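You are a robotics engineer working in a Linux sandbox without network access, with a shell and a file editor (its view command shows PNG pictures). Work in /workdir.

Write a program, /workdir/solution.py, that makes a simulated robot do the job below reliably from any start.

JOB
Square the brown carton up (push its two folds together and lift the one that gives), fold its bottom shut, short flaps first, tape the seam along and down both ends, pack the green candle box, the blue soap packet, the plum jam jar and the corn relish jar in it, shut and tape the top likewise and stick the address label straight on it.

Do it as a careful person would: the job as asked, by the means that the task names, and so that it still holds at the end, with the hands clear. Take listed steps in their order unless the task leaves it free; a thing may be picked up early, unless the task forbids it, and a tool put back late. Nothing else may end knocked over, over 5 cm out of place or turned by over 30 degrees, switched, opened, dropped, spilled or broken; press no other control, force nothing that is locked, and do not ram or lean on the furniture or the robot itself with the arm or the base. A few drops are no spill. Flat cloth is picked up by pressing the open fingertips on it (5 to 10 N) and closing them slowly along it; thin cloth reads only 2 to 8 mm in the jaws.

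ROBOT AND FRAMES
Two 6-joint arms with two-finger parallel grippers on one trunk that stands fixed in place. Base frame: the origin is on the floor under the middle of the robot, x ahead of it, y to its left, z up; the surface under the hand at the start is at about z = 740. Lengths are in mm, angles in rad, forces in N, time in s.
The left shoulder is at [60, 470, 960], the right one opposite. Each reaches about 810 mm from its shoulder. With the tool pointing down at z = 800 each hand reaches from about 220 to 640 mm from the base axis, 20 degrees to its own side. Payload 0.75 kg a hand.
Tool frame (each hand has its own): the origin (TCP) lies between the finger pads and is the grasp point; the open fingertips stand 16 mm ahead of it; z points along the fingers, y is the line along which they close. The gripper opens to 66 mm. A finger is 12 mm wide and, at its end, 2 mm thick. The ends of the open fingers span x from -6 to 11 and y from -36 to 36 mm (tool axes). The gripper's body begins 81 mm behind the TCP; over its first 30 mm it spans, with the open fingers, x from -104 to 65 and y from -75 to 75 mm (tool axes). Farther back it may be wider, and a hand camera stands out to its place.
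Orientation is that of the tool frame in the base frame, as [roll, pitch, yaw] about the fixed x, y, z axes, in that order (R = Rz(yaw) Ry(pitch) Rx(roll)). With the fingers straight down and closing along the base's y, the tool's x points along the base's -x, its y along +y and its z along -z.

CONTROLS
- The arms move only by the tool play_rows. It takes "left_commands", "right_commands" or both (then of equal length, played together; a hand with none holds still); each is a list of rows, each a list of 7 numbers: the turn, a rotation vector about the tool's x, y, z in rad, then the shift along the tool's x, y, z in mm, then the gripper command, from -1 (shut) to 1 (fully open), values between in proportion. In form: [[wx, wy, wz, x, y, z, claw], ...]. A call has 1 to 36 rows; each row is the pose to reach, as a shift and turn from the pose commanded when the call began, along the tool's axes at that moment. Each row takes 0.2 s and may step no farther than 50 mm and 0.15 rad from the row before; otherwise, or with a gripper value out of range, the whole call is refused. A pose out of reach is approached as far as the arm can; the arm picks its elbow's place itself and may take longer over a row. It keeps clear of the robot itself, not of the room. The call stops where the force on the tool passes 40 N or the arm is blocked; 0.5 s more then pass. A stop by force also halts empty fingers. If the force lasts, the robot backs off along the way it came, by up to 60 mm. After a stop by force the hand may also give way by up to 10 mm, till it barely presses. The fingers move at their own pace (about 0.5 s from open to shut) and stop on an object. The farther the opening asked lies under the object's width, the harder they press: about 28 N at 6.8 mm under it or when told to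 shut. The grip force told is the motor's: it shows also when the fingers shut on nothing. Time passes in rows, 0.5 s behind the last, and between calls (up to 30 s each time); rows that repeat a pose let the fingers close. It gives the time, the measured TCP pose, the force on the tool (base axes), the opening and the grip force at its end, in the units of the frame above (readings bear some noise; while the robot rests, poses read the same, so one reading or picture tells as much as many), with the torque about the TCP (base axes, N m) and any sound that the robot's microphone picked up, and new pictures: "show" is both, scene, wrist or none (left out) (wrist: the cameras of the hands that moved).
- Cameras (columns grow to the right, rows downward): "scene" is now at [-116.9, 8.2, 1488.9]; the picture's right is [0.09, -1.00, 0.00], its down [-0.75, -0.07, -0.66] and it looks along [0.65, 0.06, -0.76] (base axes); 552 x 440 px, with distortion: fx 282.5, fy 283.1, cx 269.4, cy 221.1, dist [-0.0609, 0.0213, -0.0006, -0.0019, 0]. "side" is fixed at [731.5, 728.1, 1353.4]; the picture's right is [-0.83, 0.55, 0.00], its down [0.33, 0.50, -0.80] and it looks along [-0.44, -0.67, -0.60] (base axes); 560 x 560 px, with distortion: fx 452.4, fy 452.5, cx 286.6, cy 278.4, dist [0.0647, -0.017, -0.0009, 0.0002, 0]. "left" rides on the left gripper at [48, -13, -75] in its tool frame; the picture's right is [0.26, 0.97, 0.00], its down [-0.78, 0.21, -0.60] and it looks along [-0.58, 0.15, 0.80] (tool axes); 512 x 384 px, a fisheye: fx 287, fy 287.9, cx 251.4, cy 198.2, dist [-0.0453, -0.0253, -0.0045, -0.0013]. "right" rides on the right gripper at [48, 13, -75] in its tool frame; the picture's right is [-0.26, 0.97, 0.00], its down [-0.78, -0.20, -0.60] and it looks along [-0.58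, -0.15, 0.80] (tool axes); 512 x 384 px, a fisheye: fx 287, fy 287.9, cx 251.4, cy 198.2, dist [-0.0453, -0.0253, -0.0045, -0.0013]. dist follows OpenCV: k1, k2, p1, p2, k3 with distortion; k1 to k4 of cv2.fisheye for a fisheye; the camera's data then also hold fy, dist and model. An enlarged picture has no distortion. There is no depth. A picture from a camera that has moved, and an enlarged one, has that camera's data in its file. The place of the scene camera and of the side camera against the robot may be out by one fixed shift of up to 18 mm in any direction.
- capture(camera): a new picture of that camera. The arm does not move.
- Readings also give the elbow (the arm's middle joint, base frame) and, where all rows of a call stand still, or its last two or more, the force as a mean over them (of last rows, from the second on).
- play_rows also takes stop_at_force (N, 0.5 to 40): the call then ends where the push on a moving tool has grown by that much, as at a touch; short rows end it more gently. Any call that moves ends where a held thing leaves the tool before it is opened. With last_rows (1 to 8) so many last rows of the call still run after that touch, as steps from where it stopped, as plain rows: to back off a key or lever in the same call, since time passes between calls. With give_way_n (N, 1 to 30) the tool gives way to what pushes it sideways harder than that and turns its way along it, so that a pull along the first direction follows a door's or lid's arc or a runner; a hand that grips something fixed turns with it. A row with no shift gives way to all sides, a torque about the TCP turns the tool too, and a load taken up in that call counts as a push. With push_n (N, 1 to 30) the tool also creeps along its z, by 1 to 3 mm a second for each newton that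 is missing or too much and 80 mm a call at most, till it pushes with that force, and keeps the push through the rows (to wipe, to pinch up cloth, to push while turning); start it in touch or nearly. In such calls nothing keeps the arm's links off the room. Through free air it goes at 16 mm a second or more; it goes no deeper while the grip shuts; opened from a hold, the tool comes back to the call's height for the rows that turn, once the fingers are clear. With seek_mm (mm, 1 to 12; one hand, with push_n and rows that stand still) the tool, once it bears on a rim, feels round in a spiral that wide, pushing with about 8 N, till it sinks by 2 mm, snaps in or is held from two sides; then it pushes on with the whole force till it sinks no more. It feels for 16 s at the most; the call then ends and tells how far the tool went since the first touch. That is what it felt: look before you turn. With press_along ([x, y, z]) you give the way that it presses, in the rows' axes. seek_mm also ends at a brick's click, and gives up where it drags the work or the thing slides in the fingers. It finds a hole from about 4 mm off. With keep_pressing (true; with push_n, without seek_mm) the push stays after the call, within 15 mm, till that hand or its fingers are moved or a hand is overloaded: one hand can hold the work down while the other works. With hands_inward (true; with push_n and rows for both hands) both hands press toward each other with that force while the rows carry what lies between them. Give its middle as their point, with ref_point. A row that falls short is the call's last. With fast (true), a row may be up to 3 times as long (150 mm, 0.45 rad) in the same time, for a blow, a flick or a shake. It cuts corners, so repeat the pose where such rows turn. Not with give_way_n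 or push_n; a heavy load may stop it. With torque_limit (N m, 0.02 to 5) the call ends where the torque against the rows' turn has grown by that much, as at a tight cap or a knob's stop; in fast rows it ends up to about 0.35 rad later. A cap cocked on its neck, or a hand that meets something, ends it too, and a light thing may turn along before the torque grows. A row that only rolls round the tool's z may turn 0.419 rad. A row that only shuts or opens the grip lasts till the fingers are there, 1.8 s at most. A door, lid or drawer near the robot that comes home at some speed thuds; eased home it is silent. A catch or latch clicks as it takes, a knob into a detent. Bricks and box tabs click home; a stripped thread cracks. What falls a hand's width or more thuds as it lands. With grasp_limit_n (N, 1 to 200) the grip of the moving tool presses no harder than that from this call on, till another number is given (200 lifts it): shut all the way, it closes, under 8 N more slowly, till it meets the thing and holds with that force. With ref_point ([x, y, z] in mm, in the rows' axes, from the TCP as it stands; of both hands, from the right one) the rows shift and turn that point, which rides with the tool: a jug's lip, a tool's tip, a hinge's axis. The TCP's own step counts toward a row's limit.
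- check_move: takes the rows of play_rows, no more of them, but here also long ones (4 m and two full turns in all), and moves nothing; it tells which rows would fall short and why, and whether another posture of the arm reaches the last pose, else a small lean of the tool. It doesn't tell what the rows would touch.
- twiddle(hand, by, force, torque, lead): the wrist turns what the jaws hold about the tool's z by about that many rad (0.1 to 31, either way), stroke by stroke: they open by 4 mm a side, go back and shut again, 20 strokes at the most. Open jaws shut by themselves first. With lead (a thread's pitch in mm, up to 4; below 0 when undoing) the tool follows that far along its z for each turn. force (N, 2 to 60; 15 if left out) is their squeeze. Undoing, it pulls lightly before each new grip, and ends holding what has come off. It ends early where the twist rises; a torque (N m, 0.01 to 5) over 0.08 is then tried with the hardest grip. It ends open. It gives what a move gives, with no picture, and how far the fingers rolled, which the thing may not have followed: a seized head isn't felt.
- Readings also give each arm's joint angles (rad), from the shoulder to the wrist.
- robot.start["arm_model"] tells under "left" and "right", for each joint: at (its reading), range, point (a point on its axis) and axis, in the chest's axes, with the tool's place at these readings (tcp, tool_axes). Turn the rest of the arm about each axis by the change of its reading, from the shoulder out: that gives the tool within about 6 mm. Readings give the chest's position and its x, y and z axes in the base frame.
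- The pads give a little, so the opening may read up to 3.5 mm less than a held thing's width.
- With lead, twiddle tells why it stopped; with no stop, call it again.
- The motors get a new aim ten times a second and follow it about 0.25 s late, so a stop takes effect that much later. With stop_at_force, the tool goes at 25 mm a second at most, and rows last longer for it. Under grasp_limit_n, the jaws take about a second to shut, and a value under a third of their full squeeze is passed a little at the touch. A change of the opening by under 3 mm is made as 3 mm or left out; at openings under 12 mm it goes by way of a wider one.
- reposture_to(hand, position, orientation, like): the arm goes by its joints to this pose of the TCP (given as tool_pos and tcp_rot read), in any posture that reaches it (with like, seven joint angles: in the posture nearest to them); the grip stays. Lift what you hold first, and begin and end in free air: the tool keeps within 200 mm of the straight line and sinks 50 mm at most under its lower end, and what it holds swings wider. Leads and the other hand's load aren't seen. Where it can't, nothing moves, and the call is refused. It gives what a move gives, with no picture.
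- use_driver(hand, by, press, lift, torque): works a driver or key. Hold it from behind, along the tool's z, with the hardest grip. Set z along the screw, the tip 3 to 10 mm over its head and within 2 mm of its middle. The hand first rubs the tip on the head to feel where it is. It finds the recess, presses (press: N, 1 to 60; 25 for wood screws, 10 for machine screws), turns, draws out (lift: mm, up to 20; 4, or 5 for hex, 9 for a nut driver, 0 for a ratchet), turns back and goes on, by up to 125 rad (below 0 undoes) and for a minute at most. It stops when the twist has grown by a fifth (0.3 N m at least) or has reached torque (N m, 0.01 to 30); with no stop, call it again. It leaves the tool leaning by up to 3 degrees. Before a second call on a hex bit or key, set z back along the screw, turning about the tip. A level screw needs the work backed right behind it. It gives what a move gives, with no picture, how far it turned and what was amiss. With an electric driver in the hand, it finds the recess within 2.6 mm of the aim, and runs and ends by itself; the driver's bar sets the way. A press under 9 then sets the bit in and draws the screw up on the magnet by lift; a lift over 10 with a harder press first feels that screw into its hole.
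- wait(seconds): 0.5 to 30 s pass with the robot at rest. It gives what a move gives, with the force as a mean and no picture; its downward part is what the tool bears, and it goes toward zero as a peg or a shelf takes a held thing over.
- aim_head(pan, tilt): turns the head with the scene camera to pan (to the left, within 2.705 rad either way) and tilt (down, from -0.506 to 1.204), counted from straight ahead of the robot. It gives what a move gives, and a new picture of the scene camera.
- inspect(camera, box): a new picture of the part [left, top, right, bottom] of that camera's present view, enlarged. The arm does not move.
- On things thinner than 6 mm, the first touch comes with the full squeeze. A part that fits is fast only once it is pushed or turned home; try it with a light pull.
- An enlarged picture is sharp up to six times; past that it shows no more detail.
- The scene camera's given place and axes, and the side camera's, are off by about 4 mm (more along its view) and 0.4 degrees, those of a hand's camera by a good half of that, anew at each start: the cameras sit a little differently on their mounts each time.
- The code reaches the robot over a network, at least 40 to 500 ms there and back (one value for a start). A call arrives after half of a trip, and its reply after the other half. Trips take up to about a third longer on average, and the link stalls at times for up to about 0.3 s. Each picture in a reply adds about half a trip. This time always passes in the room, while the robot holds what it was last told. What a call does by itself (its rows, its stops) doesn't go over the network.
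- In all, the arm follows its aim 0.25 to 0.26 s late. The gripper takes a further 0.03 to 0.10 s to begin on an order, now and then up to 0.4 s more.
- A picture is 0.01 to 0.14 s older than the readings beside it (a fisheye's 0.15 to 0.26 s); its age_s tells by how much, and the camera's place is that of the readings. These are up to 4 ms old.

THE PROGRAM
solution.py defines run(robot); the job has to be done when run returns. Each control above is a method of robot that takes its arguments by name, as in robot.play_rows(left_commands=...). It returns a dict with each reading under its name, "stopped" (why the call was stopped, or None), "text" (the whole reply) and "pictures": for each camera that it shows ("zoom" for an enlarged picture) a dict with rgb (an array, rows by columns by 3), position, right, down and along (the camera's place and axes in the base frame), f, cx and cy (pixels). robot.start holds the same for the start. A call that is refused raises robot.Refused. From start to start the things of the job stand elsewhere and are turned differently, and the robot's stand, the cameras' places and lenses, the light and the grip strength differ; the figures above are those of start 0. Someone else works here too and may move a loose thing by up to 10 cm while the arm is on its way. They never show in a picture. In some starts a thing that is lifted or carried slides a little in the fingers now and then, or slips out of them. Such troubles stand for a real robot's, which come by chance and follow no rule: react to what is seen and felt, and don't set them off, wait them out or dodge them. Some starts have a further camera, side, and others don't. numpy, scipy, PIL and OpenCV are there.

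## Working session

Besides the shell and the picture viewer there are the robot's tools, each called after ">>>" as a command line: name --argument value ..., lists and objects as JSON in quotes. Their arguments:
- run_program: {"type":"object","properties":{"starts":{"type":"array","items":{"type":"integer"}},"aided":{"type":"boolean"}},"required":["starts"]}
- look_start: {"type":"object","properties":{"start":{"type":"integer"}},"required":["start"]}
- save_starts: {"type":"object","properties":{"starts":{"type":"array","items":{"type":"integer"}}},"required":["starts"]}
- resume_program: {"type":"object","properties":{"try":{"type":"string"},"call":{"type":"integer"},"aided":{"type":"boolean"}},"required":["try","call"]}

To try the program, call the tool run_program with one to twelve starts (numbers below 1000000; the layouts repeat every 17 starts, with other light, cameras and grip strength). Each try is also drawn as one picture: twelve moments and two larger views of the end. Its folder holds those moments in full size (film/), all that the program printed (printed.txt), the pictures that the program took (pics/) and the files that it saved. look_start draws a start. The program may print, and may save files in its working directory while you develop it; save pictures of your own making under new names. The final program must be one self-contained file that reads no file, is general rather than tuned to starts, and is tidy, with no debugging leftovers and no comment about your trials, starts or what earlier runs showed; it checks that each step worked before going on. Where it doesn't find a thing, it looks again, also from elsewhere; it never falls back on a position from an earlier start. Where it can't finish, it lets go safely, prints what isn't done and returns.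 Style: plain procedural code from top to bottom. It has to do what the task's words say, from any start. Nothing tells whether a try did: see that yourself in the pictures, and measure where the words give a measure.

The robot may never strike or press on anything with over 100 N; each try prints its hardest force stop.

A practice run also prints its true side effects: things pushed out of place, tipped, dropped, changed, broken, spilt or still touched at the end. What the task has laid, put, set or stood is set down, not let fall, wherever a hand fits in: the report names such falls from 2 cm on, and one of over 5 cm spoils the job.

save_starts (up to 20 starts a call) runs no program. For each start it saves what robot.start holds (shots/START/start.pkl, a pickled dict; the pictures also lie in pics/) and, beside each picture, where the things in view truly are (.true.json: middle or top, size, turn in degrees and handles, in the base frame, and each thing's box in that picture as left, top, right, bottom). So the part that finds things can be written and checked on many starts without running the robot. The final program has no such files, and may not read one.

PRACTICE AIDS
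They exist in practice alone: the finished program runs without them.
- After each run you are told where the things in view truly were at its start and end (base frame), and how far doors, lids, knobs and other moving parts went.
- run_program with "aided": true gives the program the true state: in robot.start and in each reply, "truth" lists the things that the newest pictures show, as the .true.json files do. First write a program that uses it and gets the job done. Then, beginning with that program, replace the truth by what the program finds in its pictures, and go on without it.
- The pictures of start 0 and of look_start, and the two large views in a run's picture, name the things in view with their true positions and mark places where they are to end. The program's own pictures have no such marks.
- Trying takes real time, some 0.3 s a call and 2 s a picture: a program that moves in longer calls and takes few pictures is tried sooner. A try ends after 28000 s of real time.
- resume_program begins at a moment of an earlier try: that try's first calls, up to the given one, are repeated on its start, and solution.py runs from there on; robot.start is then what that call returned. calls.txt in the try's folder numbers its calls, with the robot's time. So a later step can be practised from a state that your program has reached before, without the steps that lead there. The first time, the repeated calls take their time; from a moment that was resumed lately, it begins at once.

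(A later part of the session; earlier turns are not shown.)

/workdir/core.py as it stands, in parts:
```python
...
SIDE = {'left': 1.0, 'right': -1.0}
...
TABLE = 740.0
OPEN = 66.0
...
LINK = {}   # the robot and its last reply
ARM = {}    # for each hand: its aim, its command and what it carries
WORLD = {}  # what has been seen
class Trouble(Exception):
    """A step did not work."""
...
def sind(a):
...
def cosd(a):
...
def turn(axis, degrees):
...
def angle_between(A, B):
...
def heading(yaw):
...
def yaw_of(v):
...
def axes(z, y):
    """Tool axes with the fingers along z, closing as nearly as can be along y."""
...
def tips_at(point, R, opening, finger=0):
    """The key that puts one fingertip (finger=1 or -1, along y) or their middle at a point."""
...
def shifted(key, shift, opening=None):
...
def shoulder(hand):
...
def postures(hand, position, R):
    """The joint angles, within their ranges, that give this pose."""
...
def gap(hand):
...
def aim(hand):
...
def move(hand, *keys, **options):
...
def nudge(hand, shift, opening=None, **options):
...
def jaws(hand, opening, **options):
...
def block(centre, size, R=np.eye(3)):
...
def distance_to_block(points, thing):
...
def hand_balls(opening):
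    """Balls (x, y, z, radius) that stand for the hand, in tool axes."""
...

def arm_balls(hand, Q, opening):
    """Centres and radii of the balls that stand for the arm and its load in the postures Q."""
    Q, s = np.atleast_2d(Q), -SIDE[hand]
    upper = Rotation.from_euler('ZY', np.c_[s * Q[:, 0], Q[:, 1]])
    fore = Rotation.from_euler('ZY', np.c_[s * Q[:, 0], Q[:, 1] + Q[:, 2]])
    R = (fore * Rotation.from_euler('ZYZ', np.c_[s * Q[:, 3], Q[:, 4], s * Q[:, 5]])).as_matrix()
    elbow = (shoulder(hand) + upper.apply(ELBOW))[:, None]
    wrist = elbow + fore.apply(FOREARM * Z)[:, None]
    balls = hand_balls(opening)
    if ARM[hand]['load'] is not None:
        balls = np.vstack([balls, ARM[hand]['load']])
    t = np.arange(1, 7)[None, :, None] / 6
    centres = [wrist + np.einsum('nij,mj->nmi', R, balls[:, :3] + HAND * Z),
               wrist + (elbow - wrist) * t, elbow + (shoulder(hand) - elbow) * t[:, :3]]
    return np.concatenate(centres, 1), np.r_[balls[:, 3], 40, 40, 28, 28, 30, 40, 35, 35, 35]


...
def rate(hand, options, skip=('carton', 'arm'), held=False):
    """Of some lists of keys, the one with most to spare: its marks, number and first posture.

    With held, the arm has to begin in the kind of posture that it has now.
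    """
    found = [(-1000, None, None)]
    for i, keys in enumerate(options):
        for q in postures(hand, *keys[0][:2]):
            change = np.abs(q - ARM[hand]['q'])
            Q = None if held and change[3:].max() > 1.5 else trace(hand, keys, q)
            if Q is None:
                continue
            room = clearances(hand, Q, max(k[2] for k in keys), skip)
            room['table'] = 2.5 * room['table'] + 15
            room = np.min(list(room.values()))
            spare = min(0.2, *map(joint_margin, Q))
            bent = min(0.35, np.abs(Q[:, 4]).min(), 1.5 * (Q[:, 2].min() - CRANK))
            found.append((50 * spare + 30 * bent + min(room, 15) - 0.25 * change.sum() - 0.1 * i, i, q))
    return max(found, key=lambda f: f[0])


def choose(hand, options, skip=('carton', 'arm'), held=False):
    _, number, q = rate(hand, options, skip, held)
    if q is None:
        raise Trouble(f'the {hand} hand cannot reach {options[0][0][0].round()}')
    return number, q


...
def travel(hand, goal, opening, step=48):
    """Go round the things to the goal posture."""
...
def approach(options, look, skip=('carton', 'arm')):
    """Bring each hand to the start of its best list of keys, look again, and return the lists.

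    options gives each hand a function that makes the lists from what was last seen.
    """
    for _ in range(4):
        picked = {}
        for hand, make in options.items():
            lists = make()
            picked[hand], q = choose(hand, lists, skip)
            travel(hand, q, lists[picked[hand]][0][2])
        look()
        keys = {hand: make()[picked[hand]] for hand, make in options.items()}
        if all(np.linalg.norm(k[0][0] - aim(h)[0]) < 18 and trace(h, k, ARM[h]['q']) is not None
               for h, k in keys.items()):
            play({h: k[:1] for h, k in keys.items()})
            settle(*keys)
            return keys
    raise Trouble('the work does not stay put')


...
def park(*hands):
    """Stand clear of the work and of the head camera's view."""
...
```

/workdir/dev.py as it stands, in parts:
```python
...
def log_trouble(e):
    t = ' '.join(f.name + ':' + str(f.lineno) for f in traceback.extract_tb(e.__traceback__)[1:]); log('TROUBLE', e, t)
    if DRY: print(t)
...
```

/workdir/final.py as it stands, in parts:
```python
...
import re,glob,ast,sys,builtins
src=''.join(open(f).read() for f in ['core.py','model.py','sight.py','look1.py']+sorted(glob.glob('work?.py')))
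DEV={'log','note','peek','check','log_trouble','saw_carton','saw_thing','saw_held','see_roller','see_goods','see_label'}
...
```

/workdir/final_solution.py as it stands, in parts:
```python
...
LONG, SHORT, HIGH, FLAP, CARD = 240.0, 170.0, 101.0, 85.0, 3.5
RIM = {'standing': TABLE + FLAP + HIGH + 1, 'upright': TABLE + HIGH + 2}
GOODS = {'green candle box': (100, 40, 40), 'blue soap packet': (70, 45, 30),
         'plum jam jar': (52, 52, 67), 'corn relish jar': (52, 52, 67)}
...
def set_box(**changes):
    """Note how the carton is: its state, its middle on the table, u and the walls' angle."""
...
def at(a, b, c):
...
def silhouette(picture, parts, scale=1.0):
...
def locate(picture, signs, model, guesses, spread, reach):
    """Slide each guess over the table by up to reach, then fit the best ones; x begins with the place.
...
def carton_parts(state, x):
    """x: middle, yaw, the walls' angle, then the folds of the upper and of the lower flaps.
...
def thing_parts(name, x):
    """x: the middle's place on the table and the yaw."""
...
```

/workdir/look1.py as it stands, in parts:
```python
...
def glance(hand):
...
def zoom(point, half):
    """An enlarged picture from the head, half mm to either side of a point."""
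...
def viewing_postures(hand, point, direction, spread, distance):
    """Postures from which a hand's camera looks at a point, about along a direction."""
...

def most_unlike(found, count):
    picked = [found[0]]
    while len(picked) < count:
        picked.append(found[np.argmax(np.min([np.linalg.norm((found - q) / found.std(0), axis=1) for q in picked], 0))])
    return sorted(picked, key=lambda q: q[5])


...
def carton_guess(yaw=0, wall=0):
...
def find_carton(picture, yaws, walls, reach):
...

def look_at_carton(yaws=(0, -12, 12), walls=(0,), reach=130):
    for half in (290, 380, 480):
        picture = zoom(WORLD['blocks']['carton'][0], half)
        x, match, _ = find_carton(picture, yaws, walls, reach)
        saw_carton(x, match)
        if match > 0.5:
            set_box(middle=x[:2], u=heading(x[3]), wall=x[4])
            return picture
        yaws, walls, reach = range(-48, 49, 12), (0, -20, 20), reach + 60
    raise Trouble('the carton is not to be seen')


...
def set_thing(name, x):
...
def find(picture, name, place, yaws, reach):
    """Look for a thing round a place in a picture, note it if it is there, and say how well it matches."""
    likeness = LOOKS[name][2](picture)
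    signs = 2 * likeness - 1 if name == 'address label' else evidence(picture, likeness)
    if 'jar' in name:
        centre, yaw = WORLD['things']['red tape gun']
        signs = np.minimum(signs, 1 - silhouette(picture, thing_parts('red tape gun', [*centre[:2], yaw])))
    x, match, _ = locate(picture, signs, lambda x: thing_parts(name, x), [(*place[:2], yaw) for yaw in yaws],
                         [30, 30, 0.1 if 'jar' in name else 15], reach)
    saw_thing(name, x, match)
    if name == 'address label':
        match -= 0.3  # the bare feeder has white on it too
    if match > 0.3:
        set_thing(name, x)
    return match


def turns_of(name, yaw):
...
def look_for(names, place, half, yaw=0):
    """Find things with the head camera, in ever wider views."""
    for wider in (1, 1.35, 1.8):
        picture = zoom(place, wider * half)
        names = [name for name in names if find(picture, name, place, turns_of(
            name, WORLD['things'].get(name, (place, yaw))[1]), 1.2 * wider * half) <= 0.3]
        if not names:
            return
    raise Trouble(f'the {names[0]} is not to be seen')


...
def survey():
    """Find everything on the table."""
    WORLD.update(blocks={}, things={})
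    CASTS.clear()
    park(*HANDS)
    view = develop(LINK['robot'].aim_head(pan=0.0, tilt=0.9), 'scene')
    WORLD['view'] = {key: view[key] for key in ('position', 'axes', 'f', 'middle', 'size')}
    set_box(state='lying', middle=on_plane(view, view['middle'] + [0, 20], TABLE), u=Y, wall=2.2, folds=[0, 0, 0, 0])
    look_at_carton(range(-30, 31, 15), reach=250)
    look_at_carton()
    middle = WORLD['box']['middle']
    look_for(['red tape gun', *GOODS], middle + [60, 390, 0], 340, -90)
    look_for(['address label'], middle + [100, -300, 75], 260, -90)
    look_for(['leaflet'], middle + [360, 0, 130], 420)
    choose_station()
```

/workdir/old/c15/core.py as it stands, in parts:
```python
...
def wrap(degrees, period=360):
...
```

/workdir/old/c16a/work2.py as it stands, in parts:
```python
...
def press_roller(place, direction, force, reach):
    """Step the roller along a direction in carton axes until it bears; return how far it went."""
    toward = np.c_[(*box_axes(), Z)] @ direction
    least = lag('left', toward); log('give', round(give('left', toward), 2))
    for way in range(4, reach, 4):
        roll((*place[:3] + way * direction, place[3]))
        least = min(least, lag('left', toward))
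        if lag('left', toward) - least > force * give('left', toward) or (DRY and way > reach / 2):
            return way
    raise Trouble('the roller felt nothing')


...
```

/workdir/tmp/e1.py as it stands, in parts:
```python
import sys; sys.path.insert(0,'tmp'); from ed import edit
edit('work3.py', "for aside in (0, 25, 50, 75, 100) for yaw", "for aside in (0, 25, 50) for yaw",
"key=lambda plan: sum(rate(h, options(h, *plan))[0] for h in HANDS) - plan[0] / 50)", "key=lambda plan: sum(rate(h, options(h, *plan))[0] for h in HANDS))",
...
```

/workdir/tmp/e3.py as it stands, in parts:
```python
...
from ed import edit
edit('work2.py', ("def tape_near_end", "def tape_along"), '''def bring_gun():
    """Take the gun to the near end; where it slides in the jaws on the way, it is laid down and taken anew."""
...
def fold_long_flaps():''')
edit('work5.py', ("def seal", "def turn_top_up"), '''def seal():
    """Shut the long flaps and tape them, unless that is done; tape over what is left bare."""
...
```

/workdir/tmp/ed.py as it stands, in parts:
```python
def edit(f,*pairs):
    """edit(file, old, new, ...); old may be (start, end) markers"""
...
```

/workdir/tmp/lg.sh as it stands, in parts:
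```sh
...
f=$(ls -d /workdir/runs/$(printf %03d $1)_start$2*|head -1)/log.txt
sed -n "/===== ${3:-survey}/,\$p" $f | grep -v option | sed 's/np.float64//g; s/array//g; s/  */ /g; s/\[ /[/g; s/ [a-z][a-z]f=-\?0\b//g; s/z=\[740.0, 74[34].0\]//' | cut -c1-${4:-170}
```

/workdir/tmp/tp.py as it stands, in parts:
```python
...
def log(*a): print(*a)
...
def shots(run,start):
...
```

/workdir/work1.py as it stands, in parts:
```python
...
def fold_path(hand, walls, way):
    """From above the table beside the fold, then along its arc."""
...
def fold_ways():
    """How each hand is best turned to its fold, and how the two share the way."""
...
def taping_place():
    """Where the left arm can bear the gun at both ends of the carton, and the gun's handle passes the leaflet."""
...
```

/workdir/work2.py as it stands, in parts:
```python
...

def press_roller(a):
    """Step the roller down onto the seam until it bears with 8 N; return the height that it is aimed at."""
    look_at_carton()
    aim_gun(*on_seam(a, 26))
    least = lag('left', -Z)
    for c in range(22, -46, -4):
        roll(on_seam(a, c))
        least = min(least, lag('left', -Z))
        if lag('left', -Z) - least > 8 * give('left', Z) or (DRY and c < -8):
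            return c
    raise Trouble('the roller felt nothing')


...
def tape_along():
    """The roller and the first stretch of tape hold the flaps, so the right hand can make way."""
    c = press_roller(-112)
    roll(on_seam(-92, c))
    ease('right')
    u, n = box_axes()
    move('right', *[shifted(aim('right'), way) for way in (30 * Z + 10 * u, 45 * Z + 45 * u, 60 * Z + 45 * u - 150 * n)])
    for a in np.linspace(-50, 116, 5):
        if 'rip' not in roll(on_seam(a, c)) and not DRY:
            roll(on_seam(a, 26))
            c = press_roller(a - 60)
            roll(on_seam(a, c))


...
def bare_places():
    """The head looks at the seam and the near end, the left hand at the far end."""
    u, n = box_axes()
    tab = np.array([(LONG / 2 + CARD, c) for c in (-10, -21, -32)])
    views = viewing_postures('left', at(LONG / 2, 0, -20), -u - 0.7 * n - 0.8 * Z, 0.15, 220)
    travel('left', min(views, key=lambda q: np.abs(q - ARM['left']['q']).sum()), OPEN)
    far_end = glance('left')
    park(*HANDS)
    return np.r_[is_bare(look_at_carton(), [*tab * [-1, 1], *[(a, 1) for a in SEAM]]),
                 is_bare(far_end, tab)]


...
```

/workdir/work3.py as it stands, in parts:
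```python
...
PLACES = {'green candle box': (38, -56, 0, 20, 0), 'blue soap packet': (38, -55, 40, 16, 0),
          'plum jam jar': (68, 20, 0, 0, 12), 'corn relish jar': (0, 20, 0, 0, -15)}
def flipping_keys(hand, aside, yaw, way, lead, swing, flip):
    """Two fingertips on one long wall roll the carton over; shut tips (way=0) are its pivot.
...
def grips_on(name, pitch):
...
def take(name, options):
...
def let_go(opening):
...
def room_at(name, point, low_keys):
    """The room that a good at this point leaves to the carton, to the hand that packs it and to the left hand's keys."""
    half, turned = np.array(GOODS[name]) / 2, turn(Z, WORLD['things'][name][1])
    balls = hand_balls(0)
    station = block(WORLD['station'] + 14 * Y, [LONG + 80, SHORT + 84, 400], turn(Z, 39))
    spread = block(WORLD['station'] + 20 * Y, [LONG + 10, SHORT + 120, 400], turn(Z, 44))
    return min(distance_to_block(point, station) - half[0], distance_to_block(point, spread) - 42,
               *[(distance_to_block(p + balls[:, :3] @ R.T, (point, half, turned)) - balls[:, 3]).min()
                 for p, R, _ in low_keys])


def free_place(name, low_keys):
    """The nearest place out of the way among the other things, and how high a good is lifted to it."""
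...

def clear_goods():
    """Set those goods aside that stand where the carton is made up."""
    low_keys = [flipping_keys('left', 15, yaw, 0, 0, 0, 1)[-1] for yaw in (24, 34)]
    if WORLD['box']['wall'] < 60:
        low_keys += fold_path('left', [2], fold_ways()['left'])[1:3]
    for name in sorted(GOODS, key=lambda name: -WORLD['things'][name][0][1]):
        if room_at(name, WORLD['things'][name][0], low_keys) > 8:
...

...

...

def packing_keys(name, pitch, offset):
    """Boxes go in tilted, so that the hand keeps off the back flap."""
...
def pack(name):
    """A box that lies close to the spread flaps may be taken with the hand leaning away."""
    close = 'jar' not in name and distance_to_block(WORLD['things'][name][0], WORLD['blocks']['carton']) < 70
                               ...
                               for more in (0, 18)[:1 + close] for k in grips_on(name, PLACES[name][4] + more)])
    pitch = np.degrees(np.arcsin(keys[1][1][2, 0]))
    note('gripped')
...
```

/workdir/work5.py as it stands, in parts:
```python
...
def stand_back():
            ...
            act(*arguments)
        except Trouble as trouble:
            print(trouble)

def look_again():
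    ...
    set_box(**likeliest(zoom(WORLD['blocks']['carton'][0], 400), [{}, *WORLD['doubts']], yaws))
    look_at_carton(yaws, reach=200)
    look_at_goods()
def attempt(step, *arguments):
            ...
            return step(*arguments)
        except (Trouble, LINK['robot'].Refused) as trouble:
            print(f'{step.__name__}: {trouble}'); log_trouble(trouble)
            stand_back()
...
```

```bash
cd /workdir && export OMP_NUM_THREADS=1 && cat > tmp/e23a.py <<'EOF'
import sys; sys.path.insert(0,'tmp'); from ed import edit
edit('look1.py',
"def most_unlike(found, count):",
'''def view_from_hand(hand, point, direction, distance):
    found = viewing_postures(hand, point, direction, 0.15, distance)
    travel(hand, min(found, key=lambda q: np.abs(q - ARM[hand]['q']).sum()), OPEN)
    picture = glance(hand)
    park(hand)
    return picture


def views_of(point, half, hands_free):
    """Ever wider views from the head, then views from the nearer hand."""
    for wider in (1, 1.33, 1.75):
        yield zoom(point, wider * half)
    if hands_free:
        hand = 'left' if point[1] > 0 else 'right'
        for direction in (-Z, -Z - 0.5 * SIDE[hand] * Y):
            yield view_from_hand(hand, point, direction + (point - shoulder(hand)) * [1, 1, 0] / 1200, 340)


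def most_unlike(found, count):''',
("def look_at_carton(","        x, match, _ = find_carton(picture, yaws, walls, reach)"),
'''def look_at_carton(yaws=(0, -12, 12), walls=(0,), reach=130, hands_free=False):
    for picture in views_of(WORLD['blocks']['carton'][0], 290, hands_free):
''',
'''    x, match, _ = locate(picture, signs, lambda x: thing_parts(name, x), [(*place[:2], yaw) for yaw in yaws],''',
'''    if name in GOODS and WORLD['box']['state'] != 'lying':
        signs = np.maximum(signs, silhouette(picture, carton_parts(WORLD['box']['state'], carton_guess())) - 1)
    x, match, _ = locate(picture, signs, lambda x: thing_parts(name, x), [(*place[:2], yaw) for yaw in yaws],''',
('''    """Find things with the head camera, in ever wider views."""''',"        if not names:\n            return\n"),
'''    for number, picture in enumerate(views_of(place, half, True)):
        names = [name for name in names if find(picture, name, place, turns_of(
            name, WORLD['things'].get(name, (place, yaw))[1]), (1.2 + 0.45 * number) * half) <= 0.3]
''',
"look_at_carton(range(-30, 31, 15), reach=250)","look_at_carton(range(-30, 31, 15), reach=250, hands_free=True)")
edit('work5.py',"look_at_carton(yaws, reach=200)","look_at_carton(yaws, reach=200, hands_free=True)")
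edit('work2.py',
("    views = viewing_postures('left', at(LONG / 2, 0, -20)","    return np.r_[is_bare"),
'''    far_end = view_from_hand('left', at(LONG / 2, 0, -20), -u - 0.7 * n - 0.8 * Z, 220)
    park('right')
''',
'''def press_roller(a):
    """Step the roller down onto the seam until it bears with 8 N; return the height that it is aimed at."""''',
'''def press_roller(a, force):
    """Step the roller down onto the seam until it bears with that force; return the height that it is aimed at."""''',
"least > 8 * give","least > force * give","press_roller(-112)","press_roller(-112, 8.5)","press_roller(a - 60)","press_roller(a - 60, 10)")
edit('core.py',
"def arm_balls(hand, Q, opening):",
'''def hand_room(key, thing):
    """How far the hand keeps from a block."""
    balls = hand_balls(key[2])
    return (distance_to_block(key[0] + balls[:, :3] @ key[1].T, thing) - balls[:, 3]).min()


def arm_balls(hand, Q, opening):''',
"raise Trouble(f'the {hand} hand cannot reach {options[0][0][0].round()}')","raise Trouble(f'the {hand} hand cannot get at its work')")
edit('work3.py',
"    balls = hand_balls(0)\n","",
'''               *[(distance_to_block(p + balls[:, :3] @ R.T, (point, half, turned)) - balls[:, 3]).min()
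                 for p, R, _ in low_keys])''',
'''               *[hand_room(shifted(key, 0, 0), (point, half, turned)) for key in low_keys])''',
("def clear_goods():","def packing_keys"),
'''def set_aside(name, low_keys):
    def options():
        place, lift = free_place(name, low_keys)
        way = place - WORLD['things'][name][0]
        return [[shifted(k, 70 * Z), k, shifted(k, lift * Z, 0), (k[0] + way + lift * Z, turn(Z, swing) @ k[1], 0),
                 (k[0] + way, turn(Z, swing) @ k[1], 0)]
                for swing in (0, 50) for pitch in (0, 12, -12) for k in grips_on(name, pitch)]

    keys = take(name, options)
    centre, yaw = WORLD['things'][name]
    place = centre + keys[-1][0] - keys[1][0]
    log('   option: slide', name, centre[:2], place[:2], (keys[2][0] - keys[1][0])[2], [round(room_at(name, p, low_keys)) for p in (centre, place)])
    move('left', *keys[2:], step=12)
    let_go(OPEN)
    set_thing(name, [*place[:2], yaw + angle_between(keys[1][1], keys[-1][1])])
    nudge('left', 80 * Z)


def clear_goods():
    """Set those goods aside that stand where the carton is made up."""
    low_keys = [flipping_keys('left', 15, yaw, 0, 0, 0, 1)[-1] for yaw in (24, 34)]
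    if WORLD['box']['wall'] < 60:
        low_keys += fold_path('left', [2], fold_ways()['left'])[1:3]
    for name in sorted(GOODS, key=lambda name: -WORLD['things'][name][0][1]):
        if room_at(name, WORLD['things'][name][0], low_keys) <= 8:
            set_aside(name, low_keys)


def draw_open_carton(middle, yaw):
    """The right hand pinches the near flap from above and draws the carton there."""
    def keys(lean, flip):
        def key(middle, u, opening):
            n = np.cross(Z, u)
            point = middle - (LONG / 2 + 2) * u - 40 * n + (RIM['upright'] - TABLE + 56) * Z
            return tips_at(point, axes(n * sind(lean) - Z * cosd(lean), flip * u), opening)

        pinch, there = key(WORLD['box']['middle'], WORLD['box']['u'], 50), key(middle, heading(yaw), 0)
        return [shifted(pinch, 50 * Z), pinch, there, shifted(there, 0, 50), shifted(there, 60 * Z, 50)]

    way = approach({'right': lambda: [keys(lean, flip) for lean in (0, 12) for flip in (1, -1)]}, look_at_carton)['right']
    move('right', way[1], step=15)
    jaws('right', 0)
    if not 1 < gap('right') < 7:
        raise Trouble('the near flap is not between the fingers')
    move('right', way[2], step=9)
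    set_box(middle=middle, u=heading(yaw))
    jaws('right', 50)
    move('right', way[-1])
    park('right')
    look_at_carton()


def free_grips(name, least):
    """Ways to lift a good that keep off the carton; close to its flaps, the hand may lean away from them."""
    carton = WORLD['blocks']['carton']
    close = 'jar' not in name and distance_to_block(WORLD['things'][name][0], carton) < 70
    return [[shifted(k, 70 * Z), k, shifted(k, 110 * Z, 0)] for more in (0, 18)[:1 + close]
            for k in grips_on(name, PLACES[name][4] + more) if hand_room(k, carton) > least]


def fetch_out(name):
    """Draw the carton away from a good, as far as the feeder allows, and set the good aside."""
    wall = np.linspace(at(-LONG / 2, -SHORT / 2, -50), at(LONG / 2, -SHORT / 2, -50), 9)
    way = max([0] + [way for way in range(20, 101, 10)
                     if distance_to_block(wall - way * Y, WORLD['blocks']['feeder']).min() > 18])
    park('left')
    draw_open_carton(WORLD['box']['middle'] - way * Y, yaw_of(WORLD['box']['u']))
    set_aside(name, [])
    park('left')


''',
('''    """A box that lies close to the spread flaps''',"    pitch = np.degrees(np.arcsin"),
'''    (middle, yaw), least = taping_place(), -16
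    if rate('left', free_grips(name, least))[1] is None:
        fetch_out(name)
        least = -40
    if np.linalg.norm(WORLD['box']['middle'] - middle) > 30 or abs(yaw_of(WORLD['box']['u']) - yaw) > 10:
        draw_open_carton(middle, yaw)
    keys = take(name, lambda: free_grips(name, least))
''')
EOF
python3 tmp/e23a.py && cat > tmp/v23.py <<'EOF'
exec(open('/workdir/tmp/tp.py').read())
import io
res={}
def saw_thing(name,x,match):
    t=T.get(name)
    if t: res[name]=(np.r_[x[:2]-t['centre'][:2],0 if 'jar' in name else wrap(x[2]-t['yaw'],180)].round(),round(match,2))
for run,start in [(109,231),(109,219),(109,220),(109,213),(109,218),(107,206),(109,224)]:
  for call,stage,T,box,get in shots(run,start):
    if box.get('state')=='lying': continue
    lines=[l for l in open(f'runs/{run}_start{start}/log.txt') if l.startswith(f'[{call} ') and ' saw ' in l and 'tape' not in l and 'address' not in l]
    if not lines or (start==231 and call>366): continue
    p=get()
    for l in lines:
        name=[n for n in GOODS if l.split('saw ')[1].split()[0] in n][0]
        c,y=WORLD['things'][name]; hand=p['f']==260
        find(p,name,c,[y] if hand else turns_of(name,y),30 if hand else 300)
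        print(start,call,'H' if hand else ' ',' '.join(l.split('saw ')[1].split()),'->',res.get(name)); res.clear()
EOF
python3 tmp/v23.py 2>&1 | sed 's/array//; s/np.float64//; s/  */ /g' | head -90
```

```text
231 313 candle [474. 283. -20.] m 0.54 err [-8. -4. 0.] -> (([-7., -4., -0.]), (0.53))
231 313 soap [455. 398. -54.] m 0.58 err [-4. 0. -1.] -> (([-4., -0., -2.]), (0.57))
231 313 jam [339. 354. 0.] m 0.51 err [-8. -3. 0.] -> (([-8., -3., 0.]), (0.51))
231 313 relish [327. 265. -0.] m 0.64 err [-9. -3. 0.] -> (([-9., -3., 0.]), (0.63))
231 361 H candle [509. 257. -20.] m 0.00 err [69. 56. 2.] -> (([67., 54., 2.]), (0.0))
231 363 candle [396. 585. -4.] m 0.00 err [-44. 384. 18.] -> (([-6., -4., -0.]), (0.54))
231 363 soap [455. 398. -53.] m 0.56 err [-4. 0. -0.] -> (([-4., 1., -0.]), (0.57))
231 363 jam [339. 354. 0.] m 0.55 err [-8. -3. 0.] -> (([-8., -3., 0.]), (0.56))
231 363 relish [327. 265. -0.] m 0.66 err [-9. -3. 0.] -> (([-9., -3., 0.]), (0.65))
231 364 candle [395. 586. -4.] m 0.00 err [-45. 385. 18.] -> (([-5., -5., 0.]), (0.5))
231 365 candle [402. 585. -4.] m 0.00 err [-38. 384. 18.] -> (([-5., -5., 0.]), (0.44))
219 298 candle [306. 460. -5.] m 0.75 err [6. 5. 3.] -> (([5., 5., 4.]), (0.74))
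219 298 soap [ 456. 302. -120.] m 0.60 err [ 6. 4. -7.] -> (([ 6., 5., -4.]), (0.59))
219 298 jam [317. 338. -0.] m 0.53 err [4. 3. 0.] -> (([4., 3., 0.]), (0.53))
219 298 relish [411. 405. 0.] m 0.79 err [3. 2. 0.] -> (([3., 2., 0.]), (0.79))
219 348 H candle [303. 455. -8.] m 0.93 err [ 3. -0. -0.] -> (([-2., -2., 0.]), (0.94))
219 371 H soap [ 454. 299. -113.] m 0.74 err [4. 1. 0.] -> (([-0., 1., 0.]), (0.9))
219 380 soap [ 385. 248. -117.] m 0.52 err [ 6. 5. -6.] -> (([ 6., 5., -5.]), (0.55))
219 380 jam [317. 338. 0.] m 0.54 err [4. 3. 0.] -> (([4., 3., 0.]), (0.54))
219 380 relish [412. 405. 0.] m 0.79 err [4. 2. 0.] -> (([4., 2., 0.]), (0.79))
219 383 H soap [ 383. 244. -111.] m 0.74 err [ 4. 1. -0.] -> (([0., 2., 0.]), (0.9))
219 407 H jam [316. 336. 0.] m 0.91 err [3. 1. 0.] -> (([-2., 4., 0.]), (0.91))
219 425 H relish [412. 404. 0.] m 0.58 err [4. 1. 0.] -> (([-2., -2., 0.]), (0.59))
220 297 candle [448. 434. -93.] m 0.64 err [-2. -5. -5.] -> (([-2., -5., -4.]), (0.68))
220 297 soap [ 396. 322. -161.] m 0.63 err [-0. -4. 3.] -> (([-0., -4., 3.]), (0.61))
220 297 jam [293. 477. -0.] m 0.54 err [-6. -9. 0.] -> (([-6., -9., 0.]), (0.54))
220 297 relish [283. 365. -0.] m 0.86 err [-5. -8. 0.] -> (([-5., -8., 0.]), (0.86))
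220 377 H candle [458. 434. -87.] m 0.94 err [ 8. -5. 1.] -> (([-2., 3., 2.]), (0.54))
220 397 H soap [ 401. 323. -164.] m 0.87 err [ 5. -3. 0.] -> (([0., 5., 2.]), (0.45))
220 419 H jam [305. 482. -0.] m 0.89 err [ 6. -4. 0.] -> (([1., 5., 0.]), (0.92))
220 442 H relish [286. 313. -0.] m 0.04 err [11. 35. 0.] -> (([ 0., 13., 0.]), (0.57))
220 444 relish [269. 271. 0.] m 0.88 err [-6. -7. 0.] -> (([-6., -7., 0.]), (0.88))
220 447 H relish [278. 276. 0.] m 0.46 err [ 3. -2. 0.] -> (([-2., 11., 0.]), (0.54))
213 291 candle [ 476. 329. -106.] m 0.70 err [ 3. -4. -4.] -> (([ 3., -3., -4.]), (0.69))
213 291 soap [398. 418. -18.] m 0.47 err [ 5. -6. -7.] -> (([ 6., -3., -0.]), (0.46))
213 291 jam [369. 316. -0.] m 0.54 err [ 0. -6. 0.] -> (([ 0., -6., 0.]), (0.54))
213 291 relish [507. 218. -0.] m 0.73 err [-2. -6. 0.] -> (([-2., -6., 0.]), (0.71))
213 341 H candle [ 478. 329. -102.] m 0.76 err [ 5. -4. -0.] -> (([-1., 1., 1.]), (0.48))
213 361 H soap [399. 422. -12.] m 0.48 err [ 6. -2. -1.] -> (([-0., 1., 0.]), (0.46))
213 381 H jam [373. 319. -0.] m 0.92 err [ 4. -3. 0.] -> (([0., 3., 0.]), (0.82))
213 401 H relish [513. 220. 0.] m 0.38 err [ 4. -4. 0.] -> (([-0., 3., 0.]), (0.42))
218 294 candle [384. 381. -94.] m 0.60 err [-6. 6. 2.] -> (([-6., 6., 1.]), (0.56))
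218 294 soap [287. 244. 3.] m 0.56 err [-1. 5. 4.] -> (([-0., 5., 4.]), (0.56))
218 294 jam [332. 416. -0.] m 0.46 err [17. 24. 0.] -> (([17., 24., 0.]), (0.5))
218 294 relish [449. 267. 0.] m 0.68 err [-4. 5. 0.] -> (([-4., 5., 0.]), (0.68))
218 345 H candle [384. 380. -95.] m 0.94 err [-6. 5. 1.] -> (([-1., -0., -2.]), (0.94))
218 366 H soap [284. 242. -0.] m 0.89 err [-4. 3. 1.] -> (([-2., -6., -3.]), (0.9))
218 389 H jam [304. 396. 0.] m 0.71 err [-5. 4. 0.] -> (([-2., -0., 0.]), (0.72))
218 392 H jam [304. 397. -0.] m 0.92 err [-5. 5. 0.] -> (([-2., -1., 0.]), (0.92))
218 411 H relish [453. 268. -0.] m 0.56 err [-0. 6. 0.] -> (([ 6., -1., 0.]), (0.5))
206 299 candle [465. 362. -52.] m 0.68 err [ 2. 5. -4.] -> (([ 2., 5., -4.]), (0.69))
206 299 soap [ 501. 227. -164.] m 0.61 err [5. 5. 2.] -> (([5., 5., 2.]), (0.61))
206 299 jam [332. 319. -0.] m 0.53 err [-0. 3. 0.] -> (([-0., 3., 0.]), (0.53))
206 299 relish [376. 236. 0.] m 0.69 err [-1. 3. 0.] -> (([-1., 3., 0.]), (0.69))
206 347 H candle [449. 398. -46.] m 0.35 err [ 24. -20. 2.] -> (([ 16., -29., 5.]), (0.24))
206 349 candle [427. 422. -51.] m 0.71 err [ 2. 4. -3.] -> (([ 2., 4., -4.]), (0.69))
206 349 soap [ 496. 225. -162.] m 0.39 err [-0. 3. 4.] -> (([-0., 3., 3.]), (0.55))
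206 349 jam [332. 319. -0.] m 0.53 err [-0. 3. 0.] -> (([-0., 3., 0.]), (0.53))
206 349 relish [376. 236. 0.] m 0.67 err [-1. 3. 0.] -> (([-1., 3., 0.]), (0.68))
206 352 H candle [426. 423. -49.] m 0.76 err [ 1. 5. -1.] -> (([-1., -7., 4.]), (0.9))
206 374 H soap [ 498. 226. -168.] m 0.71 err [ 2. 4. -2.] -> (([-3., -8., 2.]), (0.84))
206 396 H jam [333. 321. 0.] m 0.89 err [1. 5. 0.] -> (([ 4., -8., 0.]), (0.86))
206 419 H relish [376. 238. -0.] m 0.56 err [-1. 5. 0.] -> (([-3., 1., 0.]), (0.52))
224 301 candle [414. 325. -85.] m 0.69 err [-1. 0. -3.] -> (([1., 1., 1.]), (0.6))
224 301 soap [ 384. 452. -178.] m 0.57 err [1. 1. 6.] -> (([1., 1., 6.]), (0.58))
224 301 jam [315. 374. -0.] m 0.52 err [4. 6. 0.] -> (([6., 8., 0.]), (0.56))
224 301 relish [314. 279. 0.] m 0.63 err [-2. -0. 0.] -> (([-2., -0., 0.]), (0.64))
224 350 H candle [415. 326. -82.] m 0.92 err [-0. 1. -0.] -> (([ 0., -3., 4.]), (0.95))
224 370 H soap [ 382. 453. -184.] m 0.47 err [-1. 2. 0.] -> (([-2., -2., 4.]), (0.9))
224 393 H jam [311. 371. 0.] m 0.92 err [-0. 3. 0.] -> (([-3., -1., 0.]), (0.74))
224 414 H relish [317. 282. -0.] m 0.56 err [1. 3. 0.] -> (([ 0., -2., 0.]), (0.57))
```

```bash
cd /workdir && export OMP_NUM_THREADS=1 && python3 mk.py "pack,'green candle box'" "pack,'green candle box';pack,'blue soap packet'" 109 231; (timeout 500 python3 dry.py | grep -v option | cut -c1-260)
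```

```text
resume 109_start231 call 358 [358 647.1] ===== pack,'green candle box'
--- 0: 314 calls 792.6 s, cpu 9 lay_label:l(arm=-12)
--- 1: 316 calls 798.4 s, cpu 9 lay_label:l(arm=-12)
--- 2: 326 calls 839.2 s, cpu 9 lay_label:l(arm=-12)
--- 3: 325 calls 830.8 s, cpu 10 pack,'blue soap packet':l7(carton=-1) lay_label:l(arm=-12)
--- 4: 325 calls 832.6 s, cpu 9 pack,'green candle box':l8(jam=-3) pack,'blue soap packet':l7(stand=-18) lay_label:l(arm=-12)
--- 5: 334 calls 826.4 s, cpu 9 lay_label:l(arm=-12)
--- 6: 329 calls 835.8 s, cpu 10 pack,'green candle box':l8(relish=-3) lay_label:l(arm=-13)
--- 7: 308 calls 786.4 s, cpu 9 lay_label:l(arm=-12)
--- 8: 318 calls 827.0 s, cpu 10 lay_label:l(arm=-14)
--- 9: 323 calls 822.8 s, cpu 9 lay_label:l(arm=-12)
--- 10: 336 calls 841.8 s, cpu 12 open_carton:r(feeder=-17) lay_label:l(arm=-12)
--- 11: 327 calls 832.2 s, cpu 11 open_carton:r(feeder=-17) pack,'green candle box':l8(jam=-5) lay_label:l(arm=-13)
--- 12: 320 calls 799.4 s, cpu 9 lay_label:l(arm=-12)
--- 13: 312 calls 802.2 s, cpu 9 lay_label:l(arm=-12)
--- 14: 324 calls 824.8 s, cpu 11 pack,'green candle box':l8(jam=-6) pack,'blue soap packet':l7(carton=-3) lay_label:l(arm=-12)
--- 15: 331 calls 840.6 s, cpu 11 lay_label:l(arm=-13)
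--- 16: 310 calls 785.4 s, cpu 9 turn_over:r(table=-8,feeder=-7) lay_label:l(arm=-12)
```

>>> resume_program --try "109_start231" --call 358 --aided true

```text
start 231: the program crashed; ended at 657 s after 5 calls; force stops 0; side effects: none; picture: runs/110_start231/film.png
truly, at the start (base frame, mm): green candle box middle [422.0, 253.0, 760.0], turned -20.0 degrees; brown carton inside top [413.0, -55.0, 828.0], turned -93.0 degrees; blue soap packet middle [459.0, 398.0, 755.0], turned 127.0 degrees; plum jam jar middle [347.0, 357.0, 773.0], turned 126.0 degrees; corn relish jar middle [340.0, 148.0, 773.0], turned -83.0 degrees; address label middle [463.0, -422.0, 815.0], turned -121.0 degrees; brown carton back bottom flap middle [356.0, -222.0, 752.0], turned to 0.0 degrees (shut 90.0, open 0.0); brown carton front bottom flap middle [364.0, -53.0, 742.0], turned to 0.0 degrees (shut 90.0, open 0.0); brown carton left bottom flap middle [369.0, -18.0, 749.0], turned to 0.0 degrees (shut 90.0, open 0.0); brown carton back wall middle [450.0, -226.0, 752.0], turned to 178.0 degrees (shut 90.0, open 0.0); brown carton left wall middle [459.0, -22.0, 749.0], turned to 2.0 degrees (shut 90.0, open 0.0); brown carton back top flap middle [544.0, -230.0, 752.0], turned to 0.0 degrees (shut 90.0, open 0.0); brown carton front top flap middle [551.0, -61.0, 742.0], turned to 0.0 degrees (shut 90.0, open 0.0); brown carton left top flap middle [549.0, -25.0, 749.0], turned to 0.0 degrees (shut 90.0, open 0.0); label feeder middle [485.0, -435.0, 777.0], turned -121.0 degrees; red tape gun middle [620.0, 272.0, 769.0], turned -94.0 degrees
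truly, at the end (base frame, mm): brown carton middle [331.0, 83.0, 792.0], turned 45.0 degrees; green candle box middle [440.0, 201.0, 760.0], turned -22.0 degrees; brown carton inside top [393.0, 22.0, 748.0], turned 45.0 degrees; blue soap packet middle [459.0, 398.0, 755.0], turned 127.0 degrees; plum jam jar middle [347.0, 357.0, 773.0], turned 126.0 degrees; corn relish jar middle [336.0, 268.0, 773.0], turned -83.0 degrees; address label middle [463.0, -422.0, 815.0], turned -121.0 degrees; label feeder middle [485.0, -435.0, 777.0], turned -121.0 degrees
truly, parts that move: brown carton back bottom flap turns from 90 (shut) to 0 (open) degrees: 0 at the start, -11.5 to 90.3 on the way, 90.1 at the end; brown carton front bottom flap turns from 90 (shut) to 0 (open) degrees: 0 at the start, -1.1 to 90.3 on the way, 90.2 at the end; brown carton left bottom flap turns from 90 (shut) to 0 (open) degrees: 0 at the start, 0 to 170.5 on the way, 89.9 at the end; brown carton back wall turns from 90 (shut) to 0 (open) degrees: 178 at the start, 45 to 178 on the way, 91.7 at the end; brown carton left wall turns from 90 (shut) to 0 (open) degrees: 2 at the start, 2 to 135 on the way, 88.3 at the end; brown carton back top flap turns from 90 (shut) to 0 (open) degrees: 0 at the start, -73.7 to 1.8 on the way, -35.8 at the end; brown carton front top flap turns from 90 (shut) to 0 (open) degrees: 0 at the start, -85.9 to 3 on the way, -42.3 at the end; brown carton left top flap turns from 90 (shut) to 0 (open) degrees: 0 at the start, 0 to 0.1 on the way, 0.1 at the end
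Traceback (most recent call last):
  File "solution.py", line 2519, in run
    try: eval(stage) if '(' in stage else attempt(*eval(stage.rstrip('2') + ','))
                                          ~~~~~~~^^^^^^^^^^^^^^^^^^^^^^^^^^^^^^^^
  File "solution.py", line 2372, in attempt
    return step(*arguments)
  File "solution.py", line 2160, in pack
    keys = take(name, lambda: free_grips(name, least))
  File "solution.py", line 2030, in take
    keys = grip(name, options, GOODS[name][1])
  File "solution.py", line 1656, in grip
    keys = approach({'left': options}, lambda: look_from_hand(name), (*skip, name))['left']
           ~~~~~~~~^^^^^^^^^^^^^^^^^^^^^^^^^^^^^^^^^^^^^^^^^^^^^^^^^^^^^^^^^^^^^^^^
  File "solution.py", line 536, in approach
    keys = {hand: make()[picked[hand]] for hand, make in options.items()}
                  ~~~~~~^^^^^^^^^^^^^^
IndexError: list index out of range
```

```bash
cd /workdir && export OMP_NUM_THREADS=1 && cat > tmp/e23b.py <<'EOF'
import sys; sys.path.insert(0,'tmp'); from ed import edit
edit('core.py',
"        for q in postures(hand, *keys[0][:2]):\n            change","        for q in postures(hand, *keys[0][:2]) if keys else ():\n            change",
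"        if all(np.linalg.norm(k[0][0] - aim(h)[0]) < 18","        if all(k and np.linalg.norm(k[0][0] - aim(h)[0]) < 18")
edit('work3.py',
('''    """Ways to lift a good that keep off''',"def fetch_out"),
'''    """Ways to lift a good, empty where the carton is in the way; close to its flaps, the hand may lean away."""
    carton = WORLD['blocks']['carton']
    close = 'jar' not in name and distance_to_block(WORLD['things'][name][0], carton) < 70
    return [[shifted(k, 70 * Z), k, shifted(k, 110 * Z, 0)] if hand_room(k, carton) > least and (close or not more) else []
            for more in (0, 18) for k in grips_on(name, PLACES[name][4] + more)]


''')
edit('work5.py',"        except (Trouble, LINK['robot'].Refused) as trouble:\n            print(f'{step","        except Exception as trouble:\n            print(f'{step",
"        except Trouble as trouble:\n            print(trouble)","        except (Trouble, LINK['robot'].Refused) as trouble:\n            print(trouble)")
edit('dev.py',"log('TROUBLE', e, t)","log('TROUBLE', repr(e) if type(e) is not Trouble else e, t)")
EOF
python3 tmp/e23b.py && python3 mk.py "pack,'green candle box'" "pack,'green candle box';pack,'blue soap packet'" 109 231
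```

```text
resume 109_start231 call 358 [358 647.1] ===== pack,'green candle box'
```

>>> resume_program --try "109_start231" --call 358 --aided true

```text
start 231: the program ran to its end; ended at 795 s after 93 calls; force stops 0; side effects: none; picture: runs/111_start231/film.png
truly, at the start (base frame, mm): green candle box middle [422.0, 253.0, 760.0], turned -20.0 degrees; brown carton inside top [413.0, -55.0, 828.0], turned -93.0 degrees; blue soap packet middle [459.0, 398.0, 755.0], turned 127.0 degrees; plum jam jar middle [347.0, 357.0, 773.0], turned 126.0 degrees; corn relish jar middle [340.0, 148.0, 773.0], turned -83.0 degrees; address label middle [463.0, -422.0, 815.0], turned -121.0 degrees; brown carton back bottom flap middle [356.0, -222.0, 752.0], turned to 0.0 degrees (shut 90.0, open 0.0); brown carton front bottom flap middle [364.0, -53.0, 742.0], turned to 0.0 degrees (shut 90.0, open 0.0); brown carton left bottom flap middle [369.0, -18.0, 749.0], turned to 0.0 degrees (shut 90.0, open 0.0); brown carton back wall middle [450.0, -226.0, 752.0], turned to 178.0 degrees (shut 90.0, open 0.0); brown carton left wall middle [459.0, -22.0, 749.0], turned to 2.0 degrees (shut 90.0, open 0.0); brown carton back top flap middle [544.0, -230.0, 752.0], turned to 0.0 degrees (shut 90.0, open 0.0); brown carton front top flap middle [551.0, -61.0, 742.0], turned to 0.0 degrees (shut 90.0, open 0.0); brown carton left top flap middle [549.0, -25.0, 749.0], turned to 0.0 degrees (shut 90.0, open 0.0); label feeder middle [485.0, -435.0, 777.0], turned -121.0 degrees; red tape gun middle [620.0, 272.0, 769.0], turned -94.0 degrees
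truly, at the end (base frame, mm): brown carton middle [338.0, 73.0, 792.0], turned 42.0 degrees; green candle box middle [451.0, -7.0, 767.0], turned -133.0 degrees; brown carton inside top [396.0, 9.0, 748.0], turned 42.0 degrees; blue soap packet middle [463.0, -3.0, 802.0], turned 44.0 degrees; plum jam jar middle [347.0, 357.0, 773.0], turned 126.0 degrees; corn relish jar middle [336.0, 268.0, 773.0], turned -83.0 degrees; address label middle [463.0, -422.0, 815.0], turned -121.0 degrees; brown carton right top flap middle [489.0, 91.0, 882.0], turned to 0.0 degrees (shut 90.0, open 0.0); brown carton back top flap middle [474.0, -72.0, 878.0], turned to -35.7 degrees (shut 90.0, open 0.0); brown carton front top flap middle [319.0, 95.0, 875.0], turned to -42.2 degrees (shut 90.0, open 0.0); brown carton left top flap middle [307.0, -71.0, 882.0], turned to 0.5 degrees (shut 90.0, open 0.0); brown carton back wall middle [457.0, -53.0, 792.0], turned to 91.8 degrees (shut 90.0, open 0.0); brown carton right wall middle [489.0, 91.0, 792.0], turned to 88.2 degrees (shut 90.0, open 0.0); brown carton left wall middle [307.0, -71.0, 792.0], turned to 88.2 degrees (shut 90.0, open 0.0); brown carton right bottom flap middle [457.0, 62.0, 746.0], turned to 89.8 degrees (shut 90.0, open 0.0); brown carton back bottom flap middle [429.0, -21.0, 742.0], turned to 90.1 degrees (shut 90.0, open 0.0)
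truly, parts that move: brown carton back bottom flap turns from 90 (shut) to 0 (open) degrees: 0 at the start, 0 to 90.1 on the way, 90.1 at the end; brown carton front bottom flap turns from 90 (shut) to 0 (open) degrees: 0 at the start, 0 to 90.2 on the way, 90.1 at the end; brown carton left bottom flap turns from 90 (shut) to 0 (open) degrees: 0 at the start, 0 to 89.9 on the way, 89.9 at the end; brown carton back wall turns from 90 (shut) to 0 (open) degrees: 178 at the start, 91.7 to 178 on the way, 91.8 at the end; brown carton left wall turns from 90 (shut) to 0 (open) degrees: 2 at the start, 2 to 88.3 on the way, 88.2 at the end; brown carton back top flap turns from 90 (shut) to 0 (open) degrees: 0 at the start, -35.8 to 0 on the way, -35.7 at the end; brown carton front top flap turns from 90 (shut) to 0 (open) degrees: 0 at the start, -42.3 to 0 on the way, -42.2 at the end; brown carton left top flap turns from 90 (shut) to 0 (open) degrees: 0 at the start, -0.8 to 0.5 on the way, 0.5 at the end
pack: the left hand cannot get at its work
done 794.6
```

```bash
cd /workdir && cut -c1-190 runs/111_start231/log.txt
```

```text
[358 647.1] ===== pack,'green candle box'
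[358 647.1]    option: yaw 41
[358 647.1]    pack,'green candle box' left option 1/4 margin 0.54 q4 0.86 elbow 1.36 {}
[361 652.5]    saw candle [509. 257. -20.] m 0.00 err [69. 56.  2.]
[363 656.9]    saw tape [590. 269. -93.] m 0.64
[363 656.9]    saw candle [434. 197. -22.] m 0.54 err [-6. -4. -0.]
[363 656.9]    saw soap [455. 398. -54.] m 0.56 err [-4.  0. -1.]
[363 656.9]    saw jam [339. 354.   0.] m 0.54 err [-8. -3.  0.]
[363 656.9]    saw relish [327. 265.  -0.] m 0.61 err [-9. -3.  0.]
[363 656.9] TROUBLE the left hand cannot get at its work pack:2160 take:2030 grip:1656 approach:533 choose:2472 choose:462
[370 665.6]    marks [8244.]
[371 665.6] look [387.  22.] yaw 45 wall 93 m 0.86 err [-3.  2. -0.  5.] 
[372 665.6]    saw tape [591. 269. -93.] m 0.64
[372 665.6]    saw candle [434. 197. -22.] m 0.51 err [-6. -4.  0.]
[372 665.6]    saw soap [455. 398. -53.] m 0.58 err [-4. -0.  0.]
[372 665.6]    saw jam [339. 354.   0.] m 0.56 err [-8. -3.  0.]
[372 665.6]    saw relish [327. 265.  -0.] m 0.65 err [-9. -3.  0.]
[372 665.6]    option: yaw 41
[373 667.2]    pack,'green candle box' right option 0/4 margin 0.76 q4 1.13 elbow 1.17 {}
[375 672.8] look [386.  21.] yaw 45 wall 94 m 0.81 err [-8. -3.  0.  2.] btf=-36 ftf=-42
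[386 689.8] look [388. -81.] yaw 44 wall 93 m 0.86 err [-1.  4. -0.  6.] 
[386 689.8]    pack,'green candle box' left option 1/12 margin 0.52 q4 0.77 elbow 1.36 {}
[389 696.2]    saw candle [436. 200. -22.] m 0.54 err [-4. -1.  0.]
[395 702.6]    option: slide green candle box [436.5 200.3] [462.4 290.3] 7.0 [-60, 27]
[399 712.5]    pack,'green candle box' right option 0/4 margin 0.74 q4 1.13 elbow 1.17 {}
[401 717.8] look [389. -81.] yaw 44 wall 93 m 0.85 err [-6. -1. -0.  1.] btf=-36 ftf=-42
[410 733.8] look [388.  11.] yaw 42 wall 93 m 0.88 err [-3.  3. -0.  5.] 
[410 733.8]    pack,'green candle box' left option 1/4 margin 0.57 q4 0.83 elbow 1.43 {}
[413 739.2]    saw candle [462. 291. -22.] m 0.49 err [-2. -0. -0.]
[417 744.1] gripped l: e=[-1.7  0.9 -2.2] F=[ 2. -0.  1.] gap=39/21N r: e=[ 0.8 -2.  -2.1] F=[ 5. -1.  3.] gap=50/0N
[418 745.9]    pack,'green candle box' left option 0/1 margin 0.28 q4 0.77 elbow 0.86 {}
[420 751.2] look [386.  11.] yaw 42 wall 94 m 0.82 err [-10.  -2.   0.   2.] btf=-36 ftf=-42
[425 758.9] placed l: e=[-1.8  0.7  1. ] F=[-6.  6. -0.] gap=39/22N r: e=[ 0.8 -2.  -2.1] F=[ 5. -0.  2.] gap=50/0N
[426 758.9]    true [396.  12.] yaw 42 wall 92 btf=-36
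[430 764.8]    in green candle box [ 37. -60. -76.] 3 4
[430 764.8] ===== pack,'blue soap packet'
[430 764.8]    option: yaw 41
[430 764.8]    pack,'blue soap packet' left option 1/4 margin 0.65 q4 0.72 elbow 1.62 {}
[433 770.6]    saw soap [459. 397. -54.] m 0.49 err [-0. -1. -1.]
[437 775.3] gripped l: e=[ 3.6 -1.9 -2.2] F=[1. 1. 6.] gap=44/21N r: e=[ 0.7 -2.  -2.1] F=[ 4. -1.  2.] gap=50/0N
[438 777.1]    pack,'blue soap packet' left option 0/1 margin 0.29 q4 0.97 elbow 0.71 {}
[440 781.9] look [387.  11.] yaw 42 wall 93 m 0.91 err [-9. -2. -0.  1.] btf=-36 ftf=-42
[444 788.6] placed l: e=[ 0.3  2.8 -2.3] F=[-6.  8. -1.] gap=44/21N r: e=[ 0.8 -2.  -2.1] F=[ 4. -1.  1.] gap=50/0N
[445 788.6]    true [396.  12.] yaw 42 wall 92 btf=-36
[449 794.6]    in green candle box [ 36. -56. -76.] 5 3
[449 794.6]    in blue soap packet [ 47. -61. -41.] 2 3
[449 794.6] ===== end
[449 794.6] END
[450 794.6]    true [398.  10.] yaw 42 wall 92 btf=-36 ftf=-42
[451 794.6]    true [398.  10.] yaw 42 wall 92 btf=-36 ftf=-42
```

```bash
cd /workdir && export OMP_NUM_THREADS=1 && python3 mk.py survey press_label && python3 final.py && (timeout 500 python3 dry.py 0 3 14 | grep -v option | cut -c1-260)
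```

```text
undefined set()
unused {'run'}
long [868] lines 2396 semicolons []
--- 0: 314 calls 792.6 s, cpu 8 lay_label:l(arm=-12)
--- 3: 325 calls 830.8 s, cpu 9 pack,'blue soap packet':l7(carton=-1) lay_label:l(arm=-12)
--- 14: 324 calls 824.8 s, cpu 9 pack,'green candle box':l8(jam=-6) pack,'blue soap packet':l7(carton=-3) lay_label:l(arm=-12)
```

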